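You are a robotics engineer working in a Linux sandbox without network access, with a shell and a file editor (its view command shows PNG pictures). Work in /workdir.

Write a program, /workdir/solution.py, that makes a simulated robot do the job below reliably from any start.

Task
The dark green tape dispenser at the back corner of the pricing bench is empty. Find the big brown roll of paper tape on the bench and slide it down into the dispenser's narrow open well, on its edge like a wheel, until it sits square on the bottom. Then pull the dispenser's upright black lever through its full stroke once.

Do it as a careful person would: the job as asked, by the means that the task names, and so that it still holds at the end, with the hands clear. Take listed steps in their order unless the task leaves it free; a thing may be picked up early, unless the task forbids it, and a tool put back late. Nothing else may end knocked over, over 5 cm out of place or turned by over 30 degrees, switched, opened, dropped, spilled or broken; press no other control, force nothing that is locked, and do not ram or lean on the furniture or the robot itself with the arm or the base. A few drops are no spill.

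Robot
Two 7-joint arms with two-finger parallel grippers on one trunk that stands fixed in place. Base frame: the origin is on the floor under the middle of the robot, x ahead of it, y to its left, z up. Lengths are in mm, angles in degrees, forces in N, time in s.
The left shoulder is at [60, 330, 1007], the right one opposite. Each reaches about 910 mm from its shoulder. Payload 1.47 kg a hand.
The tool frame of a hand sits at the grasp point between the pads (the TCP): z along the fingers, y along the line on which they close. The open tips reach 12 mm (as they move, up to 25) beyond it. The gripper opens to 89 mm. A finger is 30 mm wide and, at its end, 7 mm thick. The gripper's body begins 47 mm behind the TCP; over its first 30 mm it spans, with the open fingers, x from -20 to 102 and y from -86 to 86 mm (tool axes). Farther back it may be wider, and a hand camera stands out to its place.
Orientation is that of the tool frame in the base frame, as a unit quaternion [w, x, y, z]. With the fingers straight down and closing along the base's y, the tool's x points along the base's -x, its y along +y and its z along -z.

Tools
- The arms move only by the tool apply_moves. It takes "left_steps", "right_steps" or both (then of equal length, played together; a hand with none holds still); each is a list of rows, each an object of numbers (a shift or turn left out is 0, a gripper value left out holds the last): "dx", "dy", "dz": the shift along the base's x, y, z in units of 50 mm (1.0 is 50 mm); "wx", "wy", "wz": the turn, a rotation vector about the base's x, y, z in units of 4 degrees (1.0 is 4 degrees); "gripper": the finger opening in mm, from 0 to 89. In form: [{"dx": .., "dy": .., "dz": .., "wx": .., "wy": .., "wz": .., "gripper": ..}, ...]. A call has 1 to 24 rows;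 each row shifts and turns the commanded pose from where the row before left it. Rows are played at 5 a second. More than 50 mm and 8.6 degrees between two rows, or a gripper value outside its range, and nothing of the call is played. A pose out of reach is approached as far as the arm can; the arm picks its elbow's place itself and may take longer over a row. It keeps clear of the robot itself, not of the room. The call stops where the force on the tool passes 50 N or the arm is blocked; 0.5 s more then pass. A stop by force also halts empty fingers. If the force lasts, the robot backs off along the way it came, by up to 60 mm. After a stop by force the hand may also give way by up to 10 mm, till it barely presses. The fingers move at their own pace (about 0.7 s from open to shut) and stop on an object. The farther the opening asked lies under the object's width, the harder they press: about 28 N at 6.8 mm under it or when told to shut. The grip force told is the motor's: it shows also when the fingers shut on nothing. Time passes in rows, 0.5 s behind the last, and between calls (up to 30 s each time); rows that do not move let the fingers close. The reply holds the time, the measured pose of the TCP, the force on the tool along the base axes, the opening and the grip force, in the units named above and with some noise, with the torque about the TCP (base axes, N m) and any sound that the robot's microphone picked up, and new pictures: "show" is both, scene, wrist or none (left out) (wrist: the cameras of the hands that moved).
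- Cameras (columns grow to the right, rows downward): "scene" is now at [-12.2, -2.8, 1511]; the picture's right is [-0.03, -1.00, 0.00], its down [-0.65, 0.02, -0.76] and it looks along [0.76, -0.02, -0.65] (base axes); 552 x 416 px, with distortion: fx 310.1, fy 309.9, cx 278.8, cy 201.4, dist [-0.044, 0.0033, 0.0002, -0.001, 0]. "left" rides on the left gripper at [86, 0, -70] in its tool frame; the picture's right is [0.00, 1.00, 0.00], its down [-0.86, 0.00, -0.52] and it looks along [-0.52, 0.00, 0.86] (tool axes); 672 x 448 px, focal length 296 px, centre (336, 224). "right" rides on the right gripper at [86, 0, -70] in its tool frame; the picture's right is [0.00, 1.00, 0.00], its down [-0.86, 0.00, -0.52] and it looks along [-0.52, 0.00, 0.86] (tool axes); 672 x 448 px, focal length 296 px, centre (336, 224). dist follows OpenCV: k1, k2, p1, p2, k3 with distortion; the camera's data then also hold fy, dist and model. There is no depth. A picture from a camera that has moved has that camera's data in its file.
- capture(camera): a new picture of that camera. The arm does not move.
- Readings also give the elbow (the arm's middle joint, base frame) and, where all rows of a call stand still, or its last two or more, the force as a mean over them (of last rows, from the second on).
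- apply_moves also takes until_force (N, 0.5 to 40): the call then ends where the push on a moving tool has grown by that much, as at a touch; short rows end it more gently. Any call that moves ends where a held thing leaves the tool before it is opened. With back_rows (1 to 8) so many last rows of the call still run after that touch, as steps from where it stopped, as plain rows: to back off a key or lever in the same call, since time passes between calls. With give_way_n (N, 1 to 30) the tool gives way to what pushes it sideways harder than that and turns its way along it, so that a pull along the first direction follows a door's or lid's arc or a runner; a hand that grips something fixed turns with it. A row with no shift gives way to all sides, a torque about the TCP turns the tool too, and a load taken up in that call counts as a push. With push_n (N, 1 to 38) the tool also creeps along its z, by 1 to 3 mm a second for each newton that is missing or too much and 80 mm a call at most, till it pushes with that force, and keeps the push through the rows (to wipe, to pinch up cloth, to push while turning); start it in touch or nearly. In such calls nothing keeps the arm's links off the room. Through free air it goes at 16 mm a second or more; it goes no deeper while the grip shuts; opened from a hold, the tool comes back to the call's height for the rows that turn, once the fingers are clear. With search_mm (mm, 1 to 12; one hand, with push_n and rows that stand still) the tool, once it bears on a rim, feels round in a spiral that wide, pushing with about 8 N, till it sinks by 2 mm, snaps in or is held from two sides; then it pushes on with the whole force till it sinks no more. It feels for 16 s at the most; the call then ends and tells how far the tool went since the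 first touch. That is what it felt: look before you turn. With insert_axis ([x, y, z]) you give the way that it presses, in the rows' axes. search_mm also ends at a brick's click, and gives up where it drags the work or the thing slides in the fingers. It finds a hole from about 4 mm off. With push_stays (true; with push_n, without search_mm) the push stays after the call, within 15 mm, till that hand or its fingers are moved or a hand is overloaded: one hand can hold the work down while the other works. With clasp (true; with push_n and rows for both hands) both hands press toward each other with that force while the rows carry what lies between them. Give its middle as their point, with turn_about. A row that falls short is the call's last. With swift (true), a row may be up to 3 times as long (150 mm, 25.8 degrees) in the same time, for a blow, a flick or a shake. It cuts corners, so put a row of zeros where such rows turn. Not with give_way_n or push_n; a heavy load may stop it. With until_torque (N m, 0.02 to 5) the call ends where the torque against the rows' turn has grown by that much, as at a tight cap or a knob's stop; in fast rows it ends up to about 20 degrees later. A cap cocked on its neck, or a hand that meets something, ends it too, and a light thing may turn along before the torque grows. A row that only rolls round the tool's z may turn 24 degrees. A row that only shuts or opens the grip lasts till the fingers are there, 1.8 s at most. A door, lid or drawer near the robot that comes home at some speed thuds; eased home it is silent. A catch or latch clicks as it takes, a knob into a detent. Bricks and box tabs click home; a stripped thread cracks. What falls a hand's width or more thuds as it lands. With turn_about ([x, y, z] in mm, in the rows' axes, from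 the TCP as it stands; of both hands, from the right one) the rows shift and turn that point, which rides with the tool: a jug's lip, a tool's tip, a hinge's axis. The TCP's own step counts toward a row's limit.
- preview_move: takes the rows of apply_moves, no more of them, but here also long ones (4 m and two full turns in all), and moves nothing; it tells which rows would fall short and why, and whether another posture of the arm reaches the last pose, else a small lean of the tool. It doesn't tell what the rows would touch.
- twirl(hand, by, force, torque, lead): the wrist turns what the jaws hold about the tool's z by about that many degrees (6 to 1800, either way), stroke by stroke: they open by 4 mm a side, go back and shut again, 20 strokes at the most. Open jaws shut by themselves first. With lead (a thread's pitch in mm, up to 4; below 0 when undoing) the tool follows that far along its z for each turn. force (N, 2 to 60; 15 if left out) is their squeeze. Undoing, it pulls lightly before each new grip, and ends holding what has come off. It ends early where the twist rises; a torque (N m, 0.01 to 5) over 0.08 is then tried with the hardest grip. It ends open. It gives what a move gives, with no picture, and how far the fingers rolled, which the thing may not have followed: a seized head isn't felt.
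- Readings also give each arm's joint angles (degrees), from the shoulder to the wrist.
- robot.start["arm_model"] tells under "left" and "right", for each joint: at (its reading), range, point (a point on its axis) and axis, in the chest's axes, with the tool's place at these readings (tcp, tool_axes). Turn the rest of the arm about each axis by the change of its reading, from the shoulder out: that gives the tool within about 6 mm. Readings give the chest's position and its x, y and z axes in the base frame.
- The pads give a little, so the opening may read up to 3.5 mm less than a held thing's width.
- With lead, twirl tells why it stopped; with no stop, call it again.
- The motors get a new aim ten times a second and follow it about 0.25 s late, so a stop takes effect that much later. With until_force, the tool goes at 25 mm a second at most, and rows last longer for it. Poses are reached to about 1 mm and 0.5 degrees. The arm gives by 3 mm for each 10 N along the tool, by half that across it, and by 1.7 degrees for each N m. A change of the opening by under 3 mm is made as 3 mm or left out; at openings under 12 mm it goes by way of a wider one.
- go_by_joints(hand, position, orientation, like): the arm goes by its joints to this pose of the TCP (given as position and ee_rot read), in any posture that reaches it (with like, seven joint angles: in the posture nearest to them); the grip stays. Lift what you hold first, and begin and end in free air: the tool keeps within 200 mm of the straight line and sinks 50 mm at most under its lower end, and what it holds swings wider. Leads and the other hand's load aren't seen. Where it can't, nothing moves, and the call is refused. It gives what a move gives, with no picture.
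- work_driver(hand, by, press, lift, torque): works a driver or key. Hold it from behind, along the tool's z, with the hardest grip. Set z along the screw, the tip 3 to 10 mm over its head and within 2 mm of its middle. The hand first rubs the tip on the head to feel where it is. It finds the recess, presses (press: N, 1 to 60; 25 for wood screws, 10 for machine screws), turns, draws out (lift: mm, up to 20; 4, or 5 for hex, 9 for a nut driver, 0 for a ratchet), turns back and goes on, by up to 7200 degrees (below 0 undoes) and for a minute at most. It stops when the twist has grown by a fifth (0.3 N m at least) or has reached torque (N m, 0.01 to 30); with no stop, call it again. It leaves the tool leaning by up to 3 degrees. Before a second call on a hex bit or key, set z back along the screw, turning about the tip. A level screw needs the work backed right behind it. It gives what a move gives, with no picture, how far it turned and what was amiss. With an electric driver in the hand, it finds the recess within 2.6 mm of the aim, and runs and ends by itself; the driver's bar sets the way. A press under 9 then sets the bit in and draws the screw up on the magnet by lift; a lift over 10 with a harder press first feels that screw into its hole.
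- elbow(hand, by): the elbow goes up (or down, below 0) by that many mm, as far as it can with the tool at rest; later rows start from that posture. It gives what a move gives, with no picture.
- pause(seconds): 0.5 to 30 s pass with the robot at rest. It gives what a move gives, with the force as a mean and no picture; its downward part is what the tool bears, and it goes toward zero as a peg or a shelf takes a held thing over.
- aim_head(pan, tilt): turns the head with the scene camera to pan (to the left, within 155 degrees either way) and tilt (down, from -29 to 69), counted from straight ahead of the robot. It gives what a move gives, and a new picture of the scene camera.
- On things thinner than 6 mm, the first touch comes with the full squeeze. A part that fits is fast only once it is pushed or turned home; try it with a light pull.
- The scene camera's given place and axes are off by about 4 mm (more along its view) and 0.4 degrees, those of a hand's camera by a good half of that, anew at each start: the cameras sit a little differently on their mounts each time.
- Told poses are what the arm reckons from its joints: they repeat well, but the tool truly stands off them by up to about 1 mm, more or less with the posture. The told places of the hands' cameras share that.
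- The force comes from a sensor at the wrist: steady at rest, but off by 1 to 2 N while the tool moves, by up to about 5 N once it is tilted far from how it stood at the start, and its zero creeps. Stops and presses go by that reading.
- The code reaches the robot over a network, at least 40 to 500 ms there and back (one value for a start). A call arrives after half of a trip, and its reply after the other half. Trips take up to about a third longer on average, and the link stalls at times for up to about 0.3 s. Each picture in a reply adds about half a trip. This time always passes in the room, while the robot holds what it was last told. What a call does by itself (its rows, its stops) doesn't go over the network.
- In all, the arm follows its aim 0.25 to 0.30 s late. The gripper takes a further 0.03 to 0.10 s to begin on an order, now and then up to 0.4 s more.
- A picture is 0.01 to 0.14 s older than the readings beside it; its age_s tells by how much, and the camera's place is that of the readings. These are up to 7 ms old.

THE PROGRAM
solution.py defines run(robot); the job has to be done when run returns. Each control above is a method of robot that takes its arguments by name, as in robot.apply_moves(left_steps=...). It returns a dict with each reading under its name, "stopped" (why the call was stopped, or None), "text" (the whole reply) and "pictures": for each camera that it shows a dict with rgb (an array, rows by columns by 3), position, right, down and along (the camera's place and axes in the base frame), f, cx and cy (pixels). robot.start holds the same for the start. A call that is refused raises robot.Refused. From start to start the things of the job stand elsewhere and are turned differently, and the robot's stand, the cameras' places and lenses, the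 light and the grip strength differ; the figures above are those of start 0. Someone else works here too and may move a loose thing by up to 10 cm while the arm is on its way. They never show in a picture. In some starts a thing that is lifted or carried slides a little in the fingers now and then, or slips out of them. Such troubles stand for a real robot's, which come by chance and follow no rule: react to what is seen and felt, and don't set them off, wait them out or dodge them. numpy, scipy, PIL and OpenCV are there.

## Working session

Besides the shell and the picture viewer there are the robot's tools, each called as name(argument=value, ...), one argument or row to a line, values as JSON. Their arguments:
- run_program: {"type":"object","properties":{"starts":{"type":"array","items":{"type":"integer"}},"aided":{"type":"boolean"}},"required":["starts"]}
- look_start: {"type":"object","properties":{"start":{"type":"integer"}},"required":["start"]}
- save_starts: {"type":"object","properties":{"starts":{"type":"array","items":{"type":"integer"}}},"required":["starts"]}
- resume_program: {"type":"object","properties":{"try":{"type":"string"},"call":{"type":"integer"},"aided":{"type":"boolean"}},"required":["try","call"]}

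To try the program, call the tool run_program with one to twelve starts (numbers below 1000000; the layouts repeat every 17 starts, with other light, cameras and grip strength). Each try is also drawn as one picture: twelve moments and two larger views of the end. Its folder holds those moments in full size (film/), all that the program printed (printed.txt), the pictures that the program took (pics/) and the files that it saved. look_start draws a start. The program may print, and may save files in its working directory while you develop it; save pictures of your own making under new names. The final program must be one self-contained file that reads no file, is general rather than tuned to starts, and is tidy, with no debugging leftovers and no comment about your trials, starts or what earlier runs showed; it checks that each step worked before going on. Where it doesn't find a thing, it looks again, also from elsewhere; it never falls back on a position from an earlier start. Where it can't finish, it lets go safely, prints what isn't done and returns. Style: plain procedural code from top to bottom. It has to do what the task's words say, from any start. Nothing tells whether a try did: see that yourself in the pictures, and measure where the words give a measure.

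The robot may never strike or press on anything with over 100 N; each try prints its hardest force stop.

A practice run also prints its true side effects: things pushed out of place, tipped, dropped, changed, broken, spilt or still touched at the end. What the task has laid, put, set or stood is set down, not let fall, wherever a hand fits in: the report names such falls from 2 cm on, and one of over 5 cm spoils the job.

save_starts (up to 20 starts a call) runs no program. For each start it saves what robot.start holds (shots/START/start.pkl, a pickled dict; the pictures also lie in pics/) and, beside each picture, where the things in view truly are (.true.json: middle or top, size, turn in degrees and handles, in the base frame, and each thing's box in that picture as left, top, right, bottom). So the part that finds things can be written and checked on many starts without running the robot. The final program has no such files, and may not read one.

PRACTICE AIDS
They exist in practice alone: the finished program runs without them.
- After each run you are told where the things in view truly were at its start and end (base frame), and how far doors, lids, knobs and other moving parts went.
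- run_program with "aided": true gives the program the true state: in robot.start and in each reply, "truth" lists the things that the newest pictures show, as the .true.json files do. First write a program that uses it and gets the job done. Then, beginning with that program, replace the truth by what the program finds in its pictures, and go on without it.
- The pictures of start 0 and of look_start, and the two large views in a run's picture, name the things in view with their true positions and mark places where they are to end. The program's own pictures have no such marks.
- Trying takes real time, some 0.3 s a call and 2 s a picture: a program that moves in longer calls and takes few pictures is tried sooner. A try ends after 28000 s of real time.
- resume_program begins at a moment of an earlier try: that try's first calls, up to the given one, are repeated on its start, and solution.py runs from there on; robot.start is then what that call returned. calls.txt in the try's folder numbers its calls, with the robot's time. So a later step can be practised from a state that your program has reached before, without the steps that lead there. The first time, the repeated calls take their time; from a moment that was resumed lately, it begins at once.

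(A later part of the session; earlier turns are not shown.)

run_program(
  starts=[510012,510013,510014,510015,510016,527002,527011,527016,527001,527006,527008,527009],
)

```text
start 510012: the program ran to its end; ended at 155 s after 67 calls; force stops 0; side effects: none; picture: runs/031_start510012/film.png
truly, at the start (base frame, mm): kraft tape roll middle [383.0, 358.0, 912.0], turned 20.0 degrees; tape dispenser lever middle [408.0, -13.0, 1040.0], turned to -0.0 degrees (shut 0.0, open 60.0); tub sealer press lever middle [730.0, 27.0, 1068.0], turned to -0.0 degrees (shut 0.0, open 35.0); tub sealer power switch middle [617.0, -10.0, 871.0], turned to -25.0 degrees (shut -25.0, open 25.0); cabbage pickle tub middle [512.0, 310.0, 880.0], turned -180.0 degrees
truly, at the end (base frame, mm): kraft tape roll middle [475.0, -92.0, 924.0], turned 0.0 degrees; tape dispenser lever middle [408.0, -13.0, 1040.0], turned to -0.0 degrees (shut 0.0, open 60.0); thermometer read key middle [490.0, 545.0, 881.0], slid to -0.0 (shut 0.0, open 3.0); infrared thermometer middle [490.0, 527.0, 864.0], turned -180.0 degrees; cabbage pickle tub middle [512.0, 310.0, 880.0], turned -180.0 degrees
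truly, parts that move: tape dispenser lever turns from 0 (shut) to 60 (open) degrees: -0 at the start, -0 to 60 on the way, -0 at the end; tub sealer press lever turns from 0 (shut) to 35 (open) degrees: -0 at the start, -0 to -0 on the way, -0 at the end; tub sealer power switch turns from -25 (shut) to 25 (open) degrees: -25 at the start, -25 to -25 on the way, -25 at the end; thermometer read key slides from 0 (shut) to 3 (open) mm: -0 at the start, -0 to -0 on the way, -0 at the end; tub sealer carriage slides from 0 (shut) to 120 (open) mm: 0 at the start, 0 to 0 on the way, 0 at the end
Done: the roll sits in the well and the lever went through its stroke once.

start 510013: the program ran to its end; ended at 166 s after 67 calls; force stops 0; side effects: none; picture: runs/031_start510013/film.png
truly, at the start (base frame, mm): kraft tape roll middle [447.0, 338.0, 912.0], turned 33.0 degrees; tape dispenser lever middle [408.0, -13.0, 1040.0], turned to -0.0 degrees (shut 0.0, open 60.0); tub sealer press lever middle [730.0, 27.0, 1068.0], turned to -0.0 degrees (shut 0.0, open 35.0); tub sealer power switch middle [617.0, -10.0, 871.0], turned to -25.0 degrees (shut -25.0, open 25.0)
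truly, at the end (base frame, mm): kraft tape roll middle [475.0, -92.0, 924.0], turned 0.0 degrees; tape dispenser lever middle [408.0, -13.0, 1040.0], turned to -0.0 degrees (shut 0.0, open 60.0); thermometer read key middle [490.0, 545.0, 881.0], slid to -0.0 (shut 0.0, open 3.0); infrared thermometer middle [490.0, 527.0, 864.0], turned 180.0 degrees
truly, parts that move: tape dispenser lever turns from 0 (shut) to 60 (open) degrees: -0 at the start, -0 to 60 on the way, -0 at the end; tub sealer press lever turns from 0 (shut) to 35 (open) degrees: -0 at the start, -0 to -0 on the way, -0 at the end; tub sealer power switch turns from -25 (shut) to 25 (open) degrees: -25 at the start, -25 to -25 on the way, -25 at the end; thermometer read key slides from 0 (shut) to 3 (open) mm: -0 at the start, -0 to -0 on the way, -0 at the end; tub sealer carriage slides from 0 (shut) to 120 (open) mm: 0 at the start, 0 to 0 on the way, 0 at the end
Done: the roll sits in the well and the lever went through its stroke once.

start 510014: the program ran to its end; ended at 154 s after 68 calls; force stops 0; side effects: none; picture: runs/031_start510014/film.png
truly, at the start (base frame, mm): kraft tape roll middle [399.0, 336.0, 912.0], turned 102.0 degrees; tape dispenser lever middle [408.0, -13.0, 1040.0], turned to -0.0 degrees (shut 0.0, open 60.0); tub sealer press lever middle [730.0, 27.0, 1068.0], turned to -0.0 degrees (shut 0.0, open 35.0); tub sealer power switch middle [617.0, -10.0, 871.0], turned to -25.0 degrees (shut -25.0, open 25.0)
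truly, at the end (base frame, mm): kraft tape roll middle [475.0, -92.0, 924.0], turned 180.0 degrees; tape dispenser lever middle [408.0, -13.0, 1040.0], turned to -0.0 degrees (shut 0.0, open 60.0); thermometer read key middle [490.0, 545.0, 881.0], slid to -0.0 (shut 0.0, open 3.0); infrared thermometer middle [490.0, 527.0, 864.0], turned 180.0 degrees
truly, parts that move: tape dispenser lever turns from 0 (shut) to 60 (open) degrees: -0 at the start, -0 to 60 on the way, -0 at the end; tub sealer press lever turns from 0 (shut) to 35 (open) degrees: -0 at the start, -0 to -0 on the way, -0 at the end; tub sealer power switch turns from -25 (shut) to 25 (open) degrees: -25 at the start, -25 to -25 on the way, -25 at the end; thermometer read key slides from 0 (shut) to 3 (open) mm: -0 at the start, -0 to -0 on the way, -0 at the end; tub sealer carriage slides from 0 (shut) to 120 (open) mm: 0 at the start, 0 to 0 on the way, 0 at the end
Done: the roll sits in the well and the lever went through its stroke once.

start 510015: the program ran to its end; ended at 170 s after 71 calls; force stops 0; side effects: none; picture: runs/031_start510015/film.png
truly, at the start (base frame, mm): kraft tape roll middle [398.0, 101.0, 912.0], turned 1.0 degrees; tape dispenser lever middle [408.0, -63.0, 1040.0], turned to -0.0 degrees (shut 0.0, open 60.0); tub sealer press lever middle [730.0, -23.0, 1068.0], turned to -0.0 degrees (shut 0.0, open 35.0); cabbage pickle tub middle [583.0, 260.0, 880.0], turned 180.0 degrees; tub sealer power switch middle [617.0, -60.0, 871.0], turned to -25.0 degrees (shut -25.0, open 25.0)
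truly, at the end (base frame, mm): kraft tape roll middle [475.0, -142.0, 924.0], turned 0.0 degrees; tape dispenser lever middle [408.0, -63.0, 1040.0], turned to -0.0 degrees (shut 0.0, open 60.0); thermometer read key middle [490.0, 495.0, 881.0], slid to -0.0 (shut 0.0, open 3.0); infrared thermometer middle [490.0, 477.0, 864.0], turned 180.0 degrees
truly, parts that move: tape dispenser lever turns from 0 (shut) to 60 (open) degrees: -0 at the start, -0 to 60 on the way, -0 at the end; tub sealer press lever turns from 0 (shut) to 35 (open) degrees: -0 at the start, -0 to -0 on the way, -0 at the end; tub sealer power switch turns from -25 (shut) to 25 (open) degrees: -25 at the start, -25 to -25 on the way, -25 at the end; thermometer read key slides from 0 (shut) to 3 (open) mm: -0 at the start, -0 to -0 on the way, -0 at the end; tub sealer carriage slides from 0 (shut) to 120 (open) mm: 0 at the start, 0 to 0 on the way, 0 at the end
Done: the roll sits in the well and the lever went through its stroke once.

start 510016: the program ran to its end; ended at 175 s after 90 calls; force stops 0; side effects: none; picture: runs/031_start510016/film.png
truly, at the start (base frame, mm): kraft tape roll middle [770.0, 183.0, 912.0], turned -9.0 degrees; tape dispenser roll well top [486.0, -186.0, 862.0], turned 135.0 degrees; tape dispenser lever middle [492.0, -86.0, 1040.0], turned to -0.0 degrees (shut 0.0, open 60.0); tub sealer press lever middle [747.0, -285.0, 1068.0], turned to -0.0 degrees (shut 0.0, open 35.0)
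truly, at the end (base frame, mm): kraft tape roll middle [484.0, -190.0, 924.0], turned -45.0 degrees; tape dispenser lever middle [492.0, -86.0, 1040.0], turned to -0.0 degrees (shut 0.0, open 60.0)
truly, parts that move: tape dispenser lever turns from 0 (shut) to 60 (open) degrees: -0 at the start, -0 to 60 on the way, -0 at the end; tub sealer press lever turns from 0 (shut) to 35 (open) degrees: -0 at the start, -0 to -0 on the way, -0 at the end; tub sealer power switch turns from -25 (shut) to 25 (open) degrees: -25 at the start, -25 to -25 on the way, -25 at the end; tub sealer carriage slides from 0 (shut) to 120 (open) mm: 0 at the start, 0 to 0 on the way, 0 at the end; thermometer read key slides from 0 (shut) to 3 (open) mm: -0 at the start, -0 to -0 on the way, -0 at the end; pricing bench fourth bay top drawer slides from 0 (shut) to 336 (open) mm: 0 at the start, 0 to 0 on the way, 0 at the end
Done: the roll sits in the well and the lever went through its stroke once.

start 527002: the program ran to its end; ended at 173 s after 89 calls; force stops 0; side effects: none; picture: runs/031_start527002/film.png
truly, at the start (base frame, mm): kraft tape roll middle [868.0, 178.0, 912.0], turned 125.0 degrees; tape dispenser lever middle [562.0, -156.0, 1040.0], turned to -0.0 degrees (shut 0.0, open 60.0)
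truly, at the end (base frame, mm): kraft tape roll middle [559.0, -256.0, 923.0], turned 135.0 degrees; tape dispenser lever middle [562.0, -156.0, 1040.0], turned to -0.0 degrees (shut 0.0, open 60.0)
truly, parts that move: tape dispenser lever turns from 0 (shut) to 60 (open) degrees: -0 at the start, -0 to 60 on the way, -0 at the end; tub sealer press lever turns from 0 (shut) to 35 (open) degrees: -0 at the start, -0 to -0 on the way, -0 at the end; tub sealer power switch turns from -25 (shut) to 25 (open) degrees: -25 at the start, -25 to -25 on the way, -25 at the end; tub sealer carriage slides from 0 (shut) to 120 (open) mm: 0 at the start, 0 to 0 on the way, 0 at the end; thermometer read key slides from 0 (shut) to 3 (open) mm: -0 at the start, -0 to -0 on the way, -0 at the end
Done: the roll sits in the well and the lever went through its stroke once.

start 527011: the program ran to its end; ended at 197 s after 107 calls; force stops 0; side effects: none; picture: runs/031_start527011/film.png
truly, at the start (base frame, mm): kraft tape roll middle [719.0, 179.0, 912.0], turned -35.0 degrees; tape dispenser lever middle [492.0, -86.0, 1040.0], turned to -0.0 degrees (shut 0.0, open 60.0)
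truly, at the end (base frame, mm): kraft tape roll middle [490.0, -184.0, 924.0], turned -45.0 degrees; tape dispenser lever middle [492.0, -86.0, 1040.0], turned to -0.0 degrees (shut 0.0, open 60.0)
truly, parts that move: tape dispenser lever turns from 0 (shut) to 60 (open) degrees: -0 at the start, -0 to 60 on the way, -0 at the end; tub sealer press lever turns from 0 (shut) to 35 (open) degrees: -0 at the start, -0 to -0 on the way, -0 at the end; tub sealer power switch turns from -25 (shut) to 25 (open) degrees: -25 at the start, -25 to -25 on the way, -25 at the end; tub sealer carriage slides from 0 (shut) to 120 (open) mm: 0 at the start, 0 to 0 on the way, 0 at the end; thermometer read key slides from 0 (shut) to 3 (open) mm: -0 at the start, -0 to -0 on the way, -0 at the end
The roll slipped out of the fingers; looking for it.
Done: the roll sits in the well and the lever went through its stroke once.

start 527016: the program ran to its end; ended at 199 s after 104 calls; force stops 0; side effects: none; picture: runs/031_start527016/film.png
truly, at the start (base frame, mm): kraft tape roll middle [770.0, 183.0, 912.0], turned -9.0 degrees; tape dispenser roll well top [486.0, -186.0, 862.0], turned 135.0 degrees; tape dispenser lever middle [492.0, -86.0, 1040.0], turned to -0.0 degrees (shut 0.0, open 60.0); tub sealer press lever middle [747.0, -285.0, 1068.0], turned to -0.0 degrees (shut 0.0, open 35.0); tub sealer power switch middle [641.0, -231.0, 871.0], turned to -25.0 degrees (shut -25.0, open 25.0)
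truly, at the end (base frame, mm): kraft tape roll middle [486.0, -187.0, 924.0], turned -45.0 degrees; tape dispenser lever middle [492.0, -86.0, 1040.0], turned to -0.0 degrees (shut 0.0, open 60.0)
truly, parts that move: tape dispenser lever turns from 0 (shut) to 60 (open) degrees: -0 at the start, -0 to 60 on the way, -0 at the end; tub sealer press lever turns from 0 (shut) to 35 (open) degrees: -0 at the start, -0 to -0 on the way, -0 at the end; tub sealer power switch turns from -25 (shut) to 25 (open) degrees: -25 at the start, -25 to -25 on the way, -25 at the end; tub sealer carriage slides from 0 (shut) to 120 (open) mm: 0 at the start, 0 to 0 on the way, 0 at the end; thermometer read key slides from 0 (shut) to 3 (open) mm: -0 at the start, -0 to -0 on the way, -0 at the end; pricing bench fourth bay top drawer slides from 0 (shut) to 336 (open) mm: 0 at the start, 0 to 0 on the way, 0 at the end
The roll slipped out of the fingers; looking for it.
Done: the roll sits in the well and the lever went through its stroke once.

start 527001: the program ran to its end; ended at 156 s after 67 calls; force stops 0; side effects: none; picture: runs/031_start527001/film.png
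truly, at the start (base frame, mm): kraft tape roll middle [340.0, 453.0, 912.0], turned -7.0 degrees; tape dispenser roll well top [425.0, -138.0, 862.0], turned 180.0 degrees; tape dispenser lever middle [358.0, -63.0, 1040.0], turned to -0.0 degrees (shut 0.0, open 60.0); tub sealer press lever middle [680.0, -23.0, 1068.0], turned to -0.0 degrees (shut 0.0, open 35.0); cabbage pickle tub middle [498.0, 260.0, 880.0], turned 180.0 degrees; tub sealer power switch middle [567.0, -60.0, 871.0], turned to -25.0 degrees (shut -25.0, open 25.0); radish pickle tub middle [608.0, 260.0, 880.0], turned 180.0 degrees; tub sealer carriage middle [680.0, 3.0, 903.0], slid to 0.0 (shut 0.0, open 120.0); thermometer read key middle [440.0, 495.0, 881.0], slid to -0.0 (shut 0.0, open 3.0); infrared thermometer middle [440.0, 477.0, 864.0], turned 180.0 degrees
truly, at the end (base frame, mm): kraft tape roll middle [427.0, -136.0, 923.0], turned 0.0 degrees; tape dispenser lever middle [358.0, -63.0, 1040.0], turned to -0.0 degrees (shut 0.0, open 60.0); thermometer read key middle [440.0, 495.0, 881.0], slid to -0.0 (shut 0.0, open 3.0); infrared thermometer middle [440.0, 477.0, 864.0], turned 180.0 degrees; cabbage pickle tub middle [498.0, 260.0, 880.0], turned 180.0 degrees
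truly, parts that move: tape dispenser lever turns from 0 (shut) to 60 (open) degrees: -0 at the start, -0 to 60 on the way, -0 at the end; tub sealer press lever turns from 0 (shut) to 35 (open) degrees: -0 at the start, -0 to -0 on the way, -0 at the end; tub sealer power switch turns from -25 (shut) to 25 (open) degrees: -25 at the start, -25 to -25 on the way, -25 at the end; tub sealer carriage slides from 0 (shut) to 120 (open) mm: 0 at the start, 0 to 0 on the way, 0 at the end; thermometer read key slides from 0 (shut) to 3 (open) mm: -0 at the start, -0 to -0 on the way, -0 at the end
Done: the roll sits in the well and the lever went through its stroke once.

start 527006: the program ran to its end; ended at 156 s after 70 calls; force stops 0; side effects: none; picture: runs/031_start527006/film.png
truly, at the start (base frame, mm): kraft tape roll middle [338.0, 435.0, 912.0], turned -5.0 degrees; tape dispenser lever middle [358.0, -63.0, 1040.0], turned to -0.0 degrees (shut 0.0, open 60.0); tub sealer press lever middle [680.0, -23.0, 1068.0], turned to -0.0 degrees (shut 0.0, open 35.0); tub sealer power switch middle [567.0, -60.0, 871.0], turned to -25.0 degrees (shut -25.0, open 25.0); tub sealer carriage middle [680.0, 3.0, 903.0], slid to 0.0 (shut 0.0, open 120.0); cabbage pickle tub middle [498.0, 260.0, 880.0], turned 180.0 degrees
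truly, at the end (base frame, mm): kraft tape roll middle [427.0, -133.0, 924.0], turned 0.0 degrees; tape dispenser lever middle [358.0, -63.0, 1040.0], turned to -0.0 degrees (shut 0.0, open 60.0); thermometer read key middle [440.0, 495.0, 881.0], slid to -0.0 (shut 0.0, open 3.0); infrared thermometer middle [440.0, 477.0, 864.0], turned 180.0 degrees; cabbage pickle tub middle [498.0, 260.0, 880.0], turned 180.0 degrees
truly, parts that move: tape dispenser lever turns from 0 (shut) to 60 (open) degrees: -0 at the start, -0 to 60 on the way, -0 at the end; tub sealer press lever turns from 0 (shut) to 35 (open) degrees: -0 at the start, -0 to -0 on the way, -0 at the end; tub sealer power switch turns from -25 (shut) to 25 (open) degrees: -25 at the start, -25 to -25 on the way, -25 at the end; tub sealer carriage slides from 0 (shut) to 120 (open) mm: 0 at the start, 0 to 0 on the way, 0 at the end; thermometer read key slides from 0 (shut) to 3 (open) mm: -0 at the start, -0 to -0 on the way, -0 at the end
Done: the roll sits in the well and the lever went through its stroke once.

start 527008: the program ran to its end; ended at 146 s after 67 calls; force stops 0; side effects: none; picture: runs/031_start527008/film.png
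truly, at the start (base frame, mm): kraft tape roll middle [351.0, 469.0, 912.0], turned -32.0 degrees; tape dispenser lever middle [358.0, -63.0, 1040.0], turned to -0.0 degrees (shut 0.0, open 60.0); cabbage pickle tub middle [560.0, 294.0, 880.0], turned 180.0 degrees; thermometer read key middle [440.0, 495.0, 881.0], slid to -0.0 (shut 0.0, open 3.0); infrared thermometer middle [440.0, 477.0, 864.0], turned 180.0 degrees; tub sealer press lever middle [680.0, -23.0, 1068.0], turned to -0.0 degrees (shut 0.0, open 35.0); tub sealer power switch middle [567.0, -60.0, 871.0], turned to -25.0 degrees (shut -25.0, open 25.0)
truly, at the end (base frame, mm): kraft tape roll middle [426.0, -133.0, 924.0], turned 0.0 degrees; tape dispenser lever middle [358.0, -63.0, 1040.0], turned to -0.0 degrees (shut 0.0, open 60.0); thermometer read key middle [440.0, 495.0, 881.0], slid to -0.0 (shut 0.0, open 3.0); infrared thermometer middle [440.0, 477.0, 864.0], turned 180.0 degrees
truly, parts that move: tape dispenser lever turns from 0 (shut) to 60 (open) degrees: -0 at the start, -0 to 60 on the way, -0 at the end; thermometer read key slides from 0 (shut) to 3 (open) mm: -0 at the start, -0 to -0 on the way, -0 at the end; tub sealer press lever turns from 0 (shut) to 35 (open) degrees: -0 at the start, -0 to -0 on the way, -0 at the end; tub sealer power switch turns from -25 (shut) to 25 (open) degrees: -25 at the start, -25 to -25 on the way, -25 at the end; tub sealer carriage slides from 0 (shut) to 120 (open) mm: 0 at the start, 0 to 0 on the way, 0 at the end
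Done: the roll sits in the well and the lever went through its stroke once.

start 527009: the program ran to its end; ended at 192 s after 88 calls; force stops 0; side effects: none; picture: runs/031_start527009/film.png
truly, at the start (base frame, mm): kraft tape roll middle [700.0, 288.0, 912.0], turned 42.0 degrees; tape dispenser lever middle [508.0, -213.0, 1040.0], turned to -0.0 degrees (shut 0.0, open 60.0)
truly, at the end (base frame, mm): kraft tape roll middle [576.0, -290.0, 924.0], turned 0.0 degrees; tape dispenser lever middle [508.0, -213.0, 1040.0], turned to -0.0 degrees (shut 0.0, open 60.0)
truly, parts that move: tape dispenser lever turns from 0 (shut) to 60 (open) degrees: -0 at the start, -0 to 60 on the way, -0 at the end; thermometer read key slides from 0 (shut) to 3 (open) mm: -0 at the start, -0 to -0 on the way, -0 at the end; tub sealer press lever turns from 0 (shut) to 35 (open) degrees: -0 at the start, -0 to -0 on the way, -0 at the end; tub sealer carriage slides from 0 (shut) to 120 (open) mm: 0 at the start, 0 to 0 on the way, 0 at the end; tub sealer power switch turns from -25 (shut) to 25 (open) degrees: -25 at the start, -25 to -25 on the way, -25 at the end; pricing bench fourth bay top drawer slides from 0 (shut) to 336 (open) mm: 0 at the start, 0 to 0 on the way, 0 at the end
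Done: the roll sits in the well and the lever went through its stroke once.
```

View /workdir/runs/031_start527016/film.png

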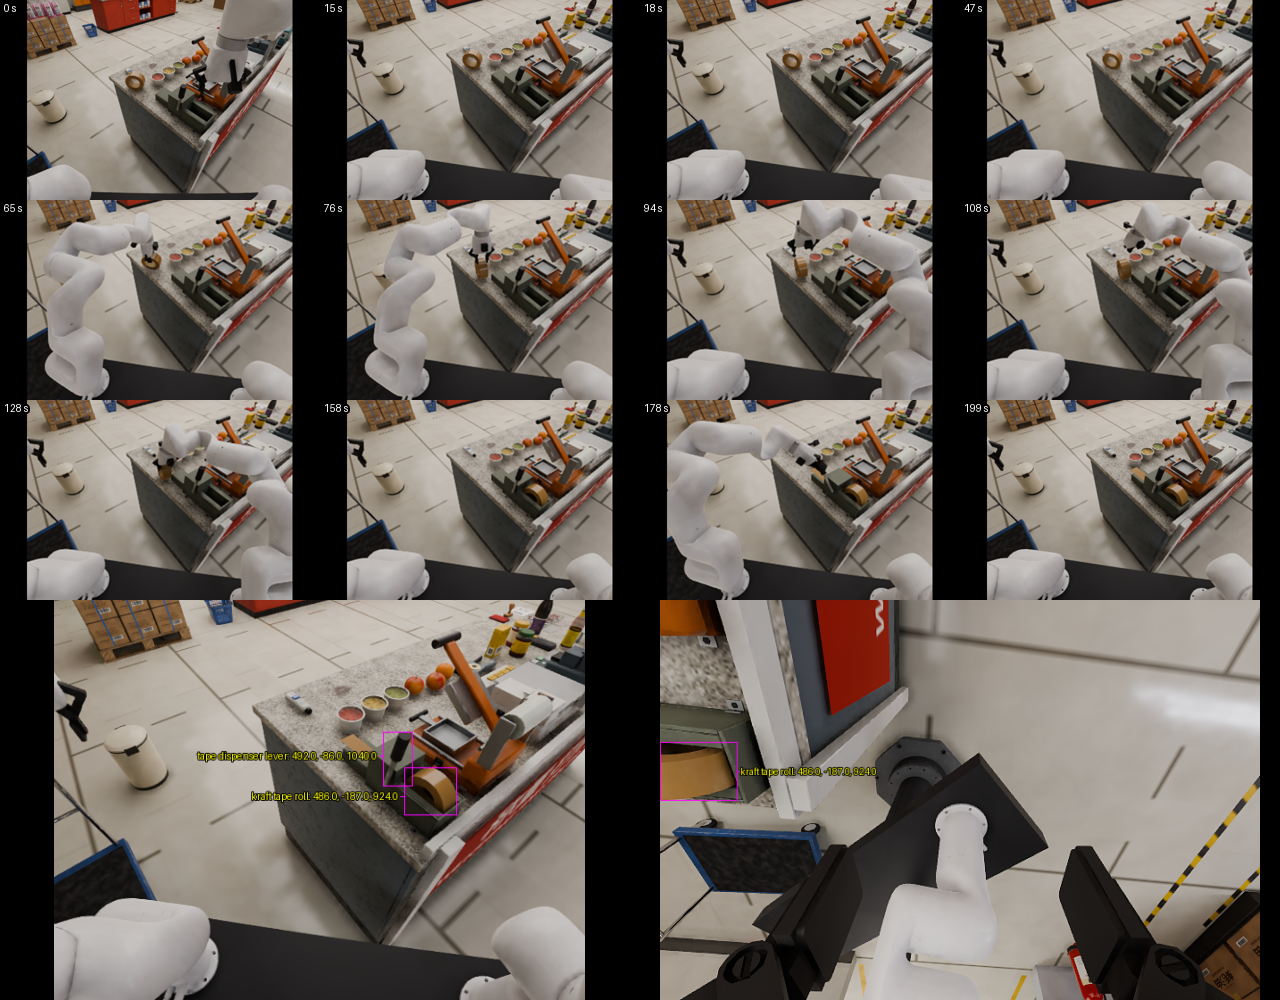

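View /workdir/runs/031_start527011/film.png

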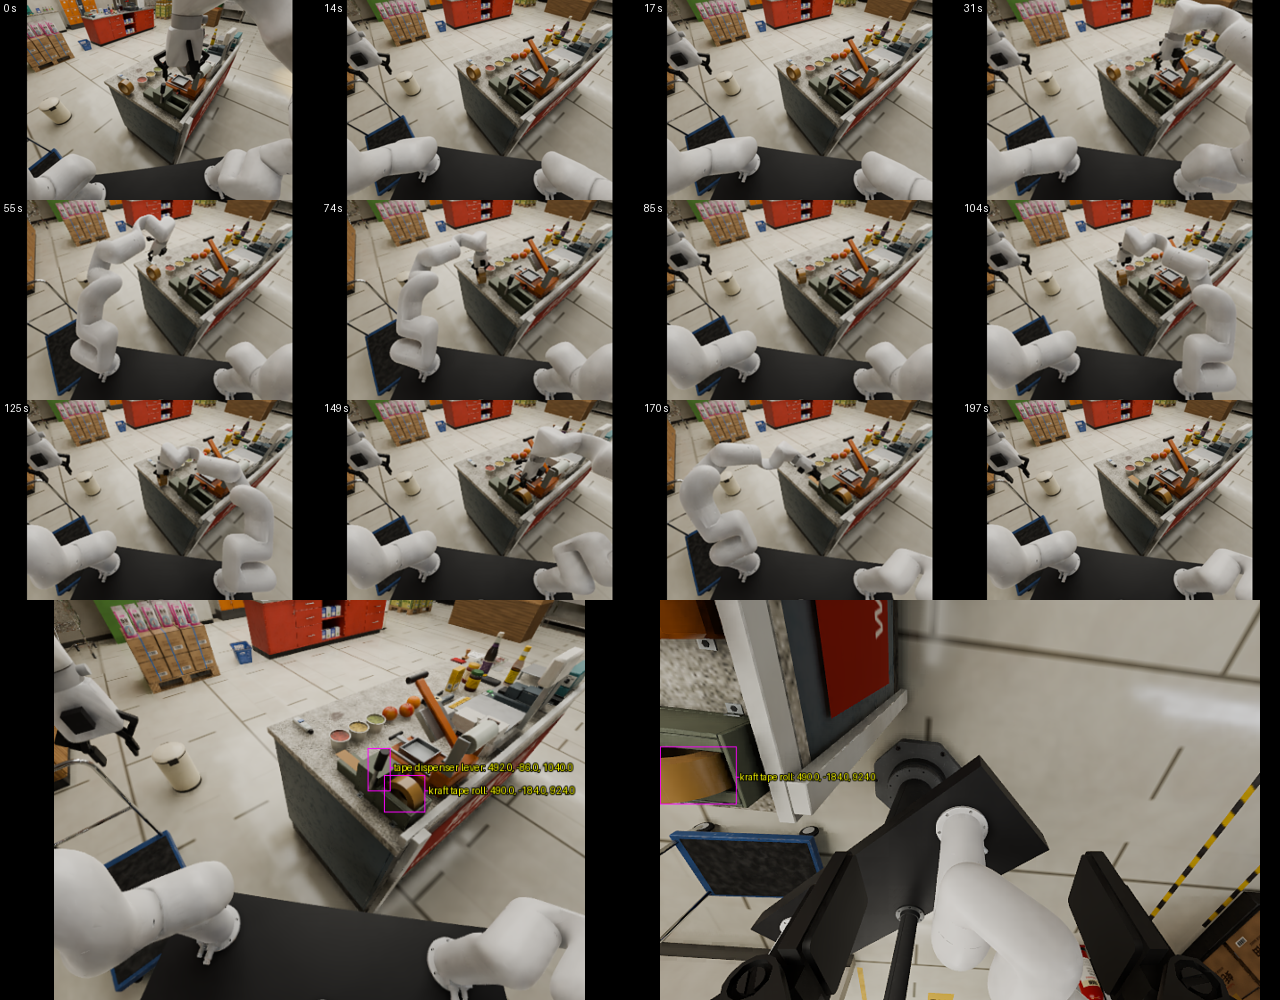

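```bash
cd /workdir && sed -n 1,330p solution.py
```

```text
"""Load the paper tape roll into the dispenser's well and pull the dispenser's lever once.

A pose is (position, rotation matrix) in the base frame. The dispenser's frame has its origin on the
bench under the middle of the well: x across the well, away from the lever; y toward the dispenser's front.
A roll's frame has its origin in the roll's middle and x along its axis.
"""
from itertools import islice, product

import cv2
import numpy as np
from scipy.ndimage import map_coordinates
from scipy.spatial.transform import Rotation

X, Y, Z = np.eye(3)
BENCH_Z = 850.0
ROLL_R, CORE_R, ROLL_HALF = 62.0, 38.0, 25.0
GRIP_R = 44.0                                   # from the roll's middle to the grasp point
WALL_GRIP = [17.0, 47.0, 0.0]                   # the grasp point on the roll's wall, from the roll's middle
FLOOR_H, RIM_H, HOUSING_H = 12.0, 85.0, 130.0   # heights over the bench
SEAT = (FLOOR_H + ROLL_R) * Z                   # the middle of the seated roll
BODY = np.array([[[-55, -72, 0], [55, 73, RIM_H]],
                 [[-55, 73, 0], [55, 168, HOUSING_H]],
                 [[-45, 168, 0], [45, 287.5, 46.5]]])
PIVOT = np.array([-67.0, 88.0, 80.0])
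LEVER_REST, LEVER_STROKE = -6.8, 60.0           # degrees from upright, toward the front
LEVER_GRIP_R, LEVER_WIDTH = 145.0, 26.0
LEVER_BOX = [[-80, 55, 70], [-54, 92, 250]]
NEIGHBOURS = [[[140, -110, 0], [900, 60, 290]],        # the tub sealer's post and the machines behind it
              [[195, 60, 0], [900, 250, 335]],         # the tub sealer's raised arm
              [[135, 60, 0], [900, 270, 80]]]          # the tub sealer's base
CLUTTER = [[-120, -110, 0], [900, 735, 60]]            # room that loose things on the bench may take
INNER_CLUTTER = [[-10, -110, 0], [900, 735, 60]]       # the same without the strip along the bench's edge
BENCH_TOP = [[-120, -110, -850], [900, 735, 12]]
ROLL_ROOM = [[-120, -110, 0], [900, 735, 2 * ROLL_R]]  # room in which the roll may stand
SIDE = {"left": 1, "right": -1}
UPPER_ARM, FOREARM, WRIST_OFFSET, HAND_LENGTH = 297.7, 351.1, 76.0, 246.7
FINGER_BALLS = np.array([[0, 2, 2, 14], [0, 10, -25, 18], [0, 20, -60, 25]], float)     # from the pad's face
HAND_BALLS = np.array([[0, 30, -110, 45], [0, -30, -110, 45], [86, 0, -68, 27], [55, 0, -125, 20],
                       [0, 0, -175, 55], [0, 0, -250, 65]], float)


class Trouble(Exception):
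    """A step that cannot be carried out."""


# ---------------------------------------------------------------- geometry

def unit(v):
    return v / max(np.linalg.norm(v), 1e-9)


def turn(vector):
    """Rotation matrix of a rotation vector in degrees."""
    return cv2.Rodrigues(np.radians(np.asarray(vector, float)))[0]


def azimuth(v):
    return np.degrees(np.arctan2(v[1], v[0]))


def angle_between(a, b):
    return np.degrees(np.arccos(np.clip(unit(a) @ unit(b), -1, 1)))


def wrap(angle):
    return (angle + 180) % 360 - 180


def to_base(pose, points):
    return pose[0] + np.asarray(points, float) @ pose[1].T


def to_local(pose, points):
    return (np.asarray(points, float) - pose[0]) @ pose[1]


def roll_frame(axis):
    """Axes with x along the roll's axis; z is up for a roll on its edge."""
    axis = unit(axis)
    across = unit(np.cross(Z if abs(axis[2]) < 0.9 else X, axis))
    return np.column_stack([axis, across, np.cross(axis, across)])


def shifted(pose, shift):
    return pose[0] + shift, pose[1]


def box_distances(points, boxes):
    """The distance of each point from each box."""
    boxes, points = np.asarray(boxes, float), points[:, None]
    return np.linalg.norm(np.maximum(np.maximum(boxes[:, 0] - points, points - boxes[:, 1]), 0), axis=2)


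def rise(v):
    return 90 - angle_between(v, Z)


def tilt(roll):
    """0 degrees for a roll on its edge, 90 for one that lies flat."""
    return abs(rise(roll[1][:, 0]))


def same_place(roll, other, distance, angle):
    """Whether two roll poses agree within a distance and an angle between their axes."""
    return (roll is not None and np.linalg.norm(roll[0] - other[0]) < distance
            and abs(roll[1][:, 0] @ other[1][:, 0]) > np.cos(np.radians(angle)))


# ---------------------------------------------------------------- seeing

def ramp(value, low, high):
    return np.clip((value - low) / (high - low), 0, 1)


def best(entries):
    """The entry whose first item, its score, is highest."""
    return max(entries, key=lambda entry: entry[0])


def prepared(picture):
    """Add to a picture its white-balanced colours and how brown and how green each pixel is."""
    rgb = cv2.GaussianBlur(picture["rgb"].astype(np.float32), (0, 0), 0.7)
    bright, dim = rgb.max(axis=2), rgb.min(axis=2)
    pale = (dim > 0.68 * bright) & (bright < 250)
    pale &= bright >= (np.percentile(bright[pale], 70) if pale.any() else 0)
    white = np.median(rgb[pale], axis=0) if pale.any() else np.full(3, 200.0)
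    colour = (rgb / np.maximum(white, 1)).astype(np.float32)
    red, green, blue = cv2.split(np.log(colour + 0.03))
    warmth, tint = red - blue, green - (red + blue) / 2
    brown = (ramp(colour[..., 0] - colour[..., 2], 0.06, 0.17) * ramp(warmth, 2.4, 1.9)
             * ramp(tint + 0.02 - 0.06 * warmth, -0.06, -0.02) * ramp(tint - 0.25 * warmth, 0.06, 0.0))
    tint = cv2.GaussianBlur(tint - 0.17 * warmth, (0, 0), 1.0)
    tint -= np.clip(np.median(tint), -0.012, 0.006)
    green = ramp(tint, 0.01, 0.03) * ramp(warmth, -0.08, -0.01) * ramp(warmth, 0.6, 0.45)
    axes = np.column_stack([picture["right"], picture["down"], picture["along"]])
    return dict(picture, position=np.array(picture["position"], float), axes=axes,
                colour=colour, brown=brown, green=green)


def remounted(view, mount):
    """The view with its camera's told place (mm) and axes (degrees) corrected, in the camera's own axes."""
    return dict(view, position=view["position"] + view["axes"] @ mount[:3], axes=view["axes"] @ turn(mount[3:]))


def project(view, points):
    """Pixels of base-frame points."""
    local = (points - view["position"]) @ view["axes"]
    x, y = (np.clip(local[..., i] / np.maximum(local[..., 2], 1e-3), -2.5, 2.5) for i in (0, 1))
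    if view.get("dist") is not None:
        k1, k2, p1, p2, k3 = view["dist"]
        r = x * x + y * y
        gain = 1 + r * (k1 + r * (k2 + r * k3))
        x, y = x * gain + 2 * p1 * x * y + p2 * (r + 2 * x * x), y * gain + p1 * (r + 2 * y * y) + 2 * p2 * x * y
    return np.stack([view["cx"] - 0.5 + view["f"] * x, view["cy"] - 0.5 + view.get("fy", view["f"]) * y], axis=-1)


def sample(image, pixels, outside=0.0):
    return map_coordinates(image, [pixels[..., 1], pixels[..., 0]], order=1, cval=outside)


def roll_outline(eye, grown=0.0):
    """Points on a roll's rims and flanks, their directions, and which are on its outline seen from the eyes."""
    ring = np.radians(np.arange(0, 360, 10))
    eye = eye[..., None, :]
    bearing = np.arctan2(eye[..., 2], eye[..., 1])
    half_seen = np.arccos(np.minimum((ROLL_R + grown) / np.hypot(eye[..., 1], eye[..., 2] + 1e-6), 1))
    across = np.linspace(-0.8, 0.8, 7)
    angle = np.concatenate([np.tile(ring, 2) + 0 * bearing, bearing + np.repeat([1, -1], 7) * half_seen], axis=-1)
    along = np.concatenate([np.repeat([1, -1], len(ring)), across, across]) * (ROLL_HALF + grown) + 0 * angle
    on_rim = np.arange(angle.shape[-1]) < 2 * len(ring)
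    points = np.stack([along, (ROLL_R + grown) * np.cos(angle), (ROLL_R + grown) * np.sin(angle)], axis=-1)
    directions = np.where(on_rim[:, None], np.stack([0 * angle, -np.sin(angle), np.cos(angle)], axis=-1), X)
    tread_seen = np.cos(angle - bearing) > np.cos(half_seen)
    face_seen = (eye[..., 0] - along) * along > 0
    return points, directions, np.where(on_rim, tread_seen ^ face_seen, half_seen > 0)


def roll_edges(eye):
    """Points on the roll's outline and on the rim of its core where a face is well seen, and their directions."""
    points, directions, on_outline = roll_outline(eye)
    facing = (eye[0] - points[:, 0]) * np.sign(points[:, 0]) > 0.4 * np.linalg.norm(eye)
    on_core = facing & (np.abs(points[:, 0]) == ROLL_HALF) & (np.arange(len(points)) % 2 == 0)
    core = points[on_core] * [1, CORE_R / ROLL_R, CORE_R / ROLL_R]
    return np.vstack([points[on_outline], core]), np.vstack([directions[on_outline], directions[on_core]])


def roll_scores(view, middles, frames, band):
    """For many roll poses: how much browner the picture is just inside the outline than just outside."""
    eyes = np.einsum("ni,nij->nj", view["position"] - middles, frames)
    means = []
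    for grown in (-band, band):
        points, _, on_outline = roll_outline(eyes, grown)
        brown = sample(view["brown"], project(view, middles[:, None] + points @ frames.transpose(0, 2, 1)))
        means.append((brown * on_outline).sum(axis=1) / np.maximum(on_outline.sum(axis=1), 1))
    return means[0] - means[1]


def is_brown(view, roll):
    return roll_scores(view, roll[0][None], roll[1][None], 4)[0] > 0.2


def hidden_by_dispenser(eye, points):
    """Which points (dispenser's frame) have the dispenser's body or lever between them and the eye."""
    boxes = np.array([*BODY, LEVER_BOX], float) + [[0.3], [-0.3]]
    cuts = (boxes[None] - points[:, None, None]) / (eye - points + 1e-6)[:, None, None]
    enter, leave = cuts.min(axis=2).max(axis=2), cuts.max(axis=2).min(axis=2)
    return ((enter < leave) & (leave > 0)).any(axis=1)


def dispenser_edges(eye):
    """Points on the dispenser's edges that the eye sees, and the edges' directions."""
    lines = [([-29, y, RIM_H], [29, y, RIM_H]) for y in (-66, 66)]
    lines += [([x, -66, RIM_H], [x, 66, RIM_H]) for x in (-29.5, 29.5)]
    for (x0, y0, _), (x1, y1, top) in BODY:
        lines += [([x, y0, z], [x, y1, z]) for x in (x0, x1) for z in (0, top)]
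    for box, end, foot in ((0, 0, 0), (1, 0, RIM_H), (1, 1, 0), (2, 1, 0)):
        (x0, _, _), (x1, _, top) = BODY[box]
        y = BODY[box, end, 1]
        lines += [([x0, y, top], [x1, y, top])] + [([x, y, foot], [x, y, top]) for x in (x0, x1)]
    points, directions = [], []
    for a, b in np.array(lines, float):
        for distance in np.arange(5, np.linalg.norm(b - a) - 4, 5 if a[2] == b[2] > 0 else 12):
            points.append(a + distance * unit(b - a))
            directions.append(unit(b - a))
    seen = ~hidden_by_dispenser(eye, np.array(points))
    return np.array(points)[seen], np.array(directions)[seen]


def dispenser_scores(view, origins, frames, band):
    """For many dispenser poses: how much greener the picture is on the dispenser than round it."""
    eyes = np.einsum("ni,nij->nj", view["position"] - origins, frames)
    points, areas = [], []
    for low, high in BODY:
        counts = np.ceil((high - low) / (12 + 2 * band)).astype(int)
        cell = (high - low) / counts
        for axis, end in ((0, 0), (0, 1), (1, 0), (1, 1), (2, 1)):
            ticks = [low[i] + cell[i] * (np.arange(counts[i]) + 0.5) for i in range(3)]
            ticks[axis] = [(low, high)[end][axis]]
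            normal = np.eye(3)[axis] * (2 * end - 1)
            face = np.stack(np.meshgrid(*ticks), axis=-1).reshape(-1, 3)
            off = (face + normal)[:, None]
            face = face[~((off > BODY[:, 0]) & (off < BODY[:, 1])).all(axis=2).any(axis=1)]
            points += list(face)
            areas += [normal * cell.prod() / cell[axis]] * len(face)
    points, areas = np.array(points), np.array(areas)
    sight = eyes[:, None] - points
    weights = np.maximum((sight * areas).sum(axis=2), 0) / np.linalg.norm(sight, axis=2)
    green = sample(view["green"], project(view, origins[:, None] + points @ frames.transpose(0, 2, 1)))
    around = [[x, y, top] for (_, y0, _), (half, y1, top) in BODY for x in (-half - 30, half + 30)
              for y in np.linspace(y0 + 15, y1 - 15, 3)]
    around += [[x, y, top] for x in (-35, 0, 35) for y, top in ((-100, RIM_H), (310, 50))]
    spill = [sample(view["green"], project(view, origins[:, None] + ring @ frames.transpose(0, 2, 1)))
             for ring in (np.array(around), np.array(around) * [1, 1, 0])]
    return (green * weights).sum(axis=1) / weights.sum(axis=1) - np.minimum(*spill).mean(axis=1)


def search(view, scores, places, frames, spacing, yaw_step):
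    """The best pose among these places and frames, refined by level shifts and turns; gives score and pose."""
    if len(places) == 0:
        return 0.0, None
    places, frames = np.repeat(places, len(frames), axis=0), np.tile(frames, (len(places), 1, 1))
    first = np.concatenate([scores(view, places[i:i + 2000], frames[i:i + 2000], 10)
                            for i in range(0, len(places), 2000)])
    steps = np.stack(np.meshgrid(*[[0, -1, 1]] * 3), axis=-1).reshape(-1, 3)
    found = []
    for index in np.argsort(-first)[:5]:
        place, frame = places[index], frames[index]
        for size, band in ((0.5, 8), (0.5, 7), (0.3, 5), (0.2, 4), (0.15, 3), (0.1, 3), (0.0, 4)):
            near = place + steps * [1, 1, 0] * size * spacing
            turned = np.array([turn(Z * step * size * yaw_step) @ frame for step in steps[:, 2]])
            values = scores(view, near, turned, band)
            place, frame = near[values.argmax()], turned[values.argmax()]
        found.append((values.max(), (place, frame)))
    return best(found)


def grid(xs, ys, z):
    return np.stack(np.meshgrid(xs, ys, [z]), axis=-1).reshape(-1, 3).astype(float)


def match_edges(view, points, directions, reach):
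    """Look across each projected model edge for the picture's edge; gives its pixel, normal and weight."""
    pixels = project(view, points)
    tangents = project(view, points + directions) - pixels
    tangents /= np.maximum(np.linalg.norm(tangents, axis=1, keepdims=True), 1e-9)
    normals = tangents[:, ::-1] * [1, -1]
    offsets = np.arange(-reach - 1, reach + 1.01, 0.5)
    strips = (pixels[:, None, None] + offsets[:, None, None] * normals[:, None, None]
              + np.arange(-2, 3)[:, None] * tangents[:, None, None])
    profile = np.stack([sample(view["colour"][..., c], strips, np.nan).mean(axis=2) for c in range(3)], axis=-1)
    slope = profile[:, 2:] - profile[:, :-2]
    grey = slope.mean(axis=2)
    strength = np.sqrt(grey ** 2 + 9 * ((slope - grey[..., None]) ** 2).sum(axis=2))
    in_picture = np.isfinite(strength).all(axis=1)
    strength = np.nan_to_num(strength)
    before, peak, after = strength[:, :-2], strength[:, 1:-1], strength[:, 2:]
    offsets = offsets[2:-2]
    merit = np.where((peak > before) & (peak >= after), peak, 0) * np.exp(-(offsets / reach) ** 2)
    at = np.arange(len(points)), merit.argmax(axis=1)
    fine = 0.25 * (after[at] - before[at]) / np.maximum(2 * peak[at] - before[at] - after[at], 1e-9)
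    found = pixels + (offsets[at[1]] + np.clip(fine, -0.5, 0.5))[:, None] * normals
    return found, normals, ramp(merit[at], 0.008, 0.04) * in_picture


def fit_edges(views, edges, pose, freedom, mount_freedom=(0,) * 6, widest=16):
    """Fit a model's edges to pictures of one camera. The freedoms are the expected errors of the pose (shift and
    turn in its own axes) and of the camera's mount. Gives the share of edges matched, the pose and the mount."""
    scale = np.concatenate([freedom, mount_freedom]).astype(float)
    free = np.eye(len(scale))[scale > 0] * scale

    def unpack(values):
        change = values @ free
        return (to_base(pose, change[:3]), pose[1] @ turn(change[3:6])), change[6:]

    def misses(values):
        place, mount = unpack(values)
        return np.concatenate([np.sum((project(remounted(view, mount), to_base(place, points)) - found) * normals, 1)
                               for view, points, found, normals, _ in matches])

    values = np.zeros(len(free))
    for reach in [pixels for pixels in (16, 12, 8, 6, 4, 3, 2, 2) if pixels <= widest]:
        place, mount = unpack(values)
        matches = []
        for view in views:
            points, directions = edges(to_local(place, view["position"]))
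            found = match_edges(remounted(view, mount), to_base(place, points), directions @ place[1].T, reach)
            matches.append((view, points, *found))
        strengths = np.concatenate([match[4] for match in matches])
        for _ in range(4):
            miss = misses(values)
```

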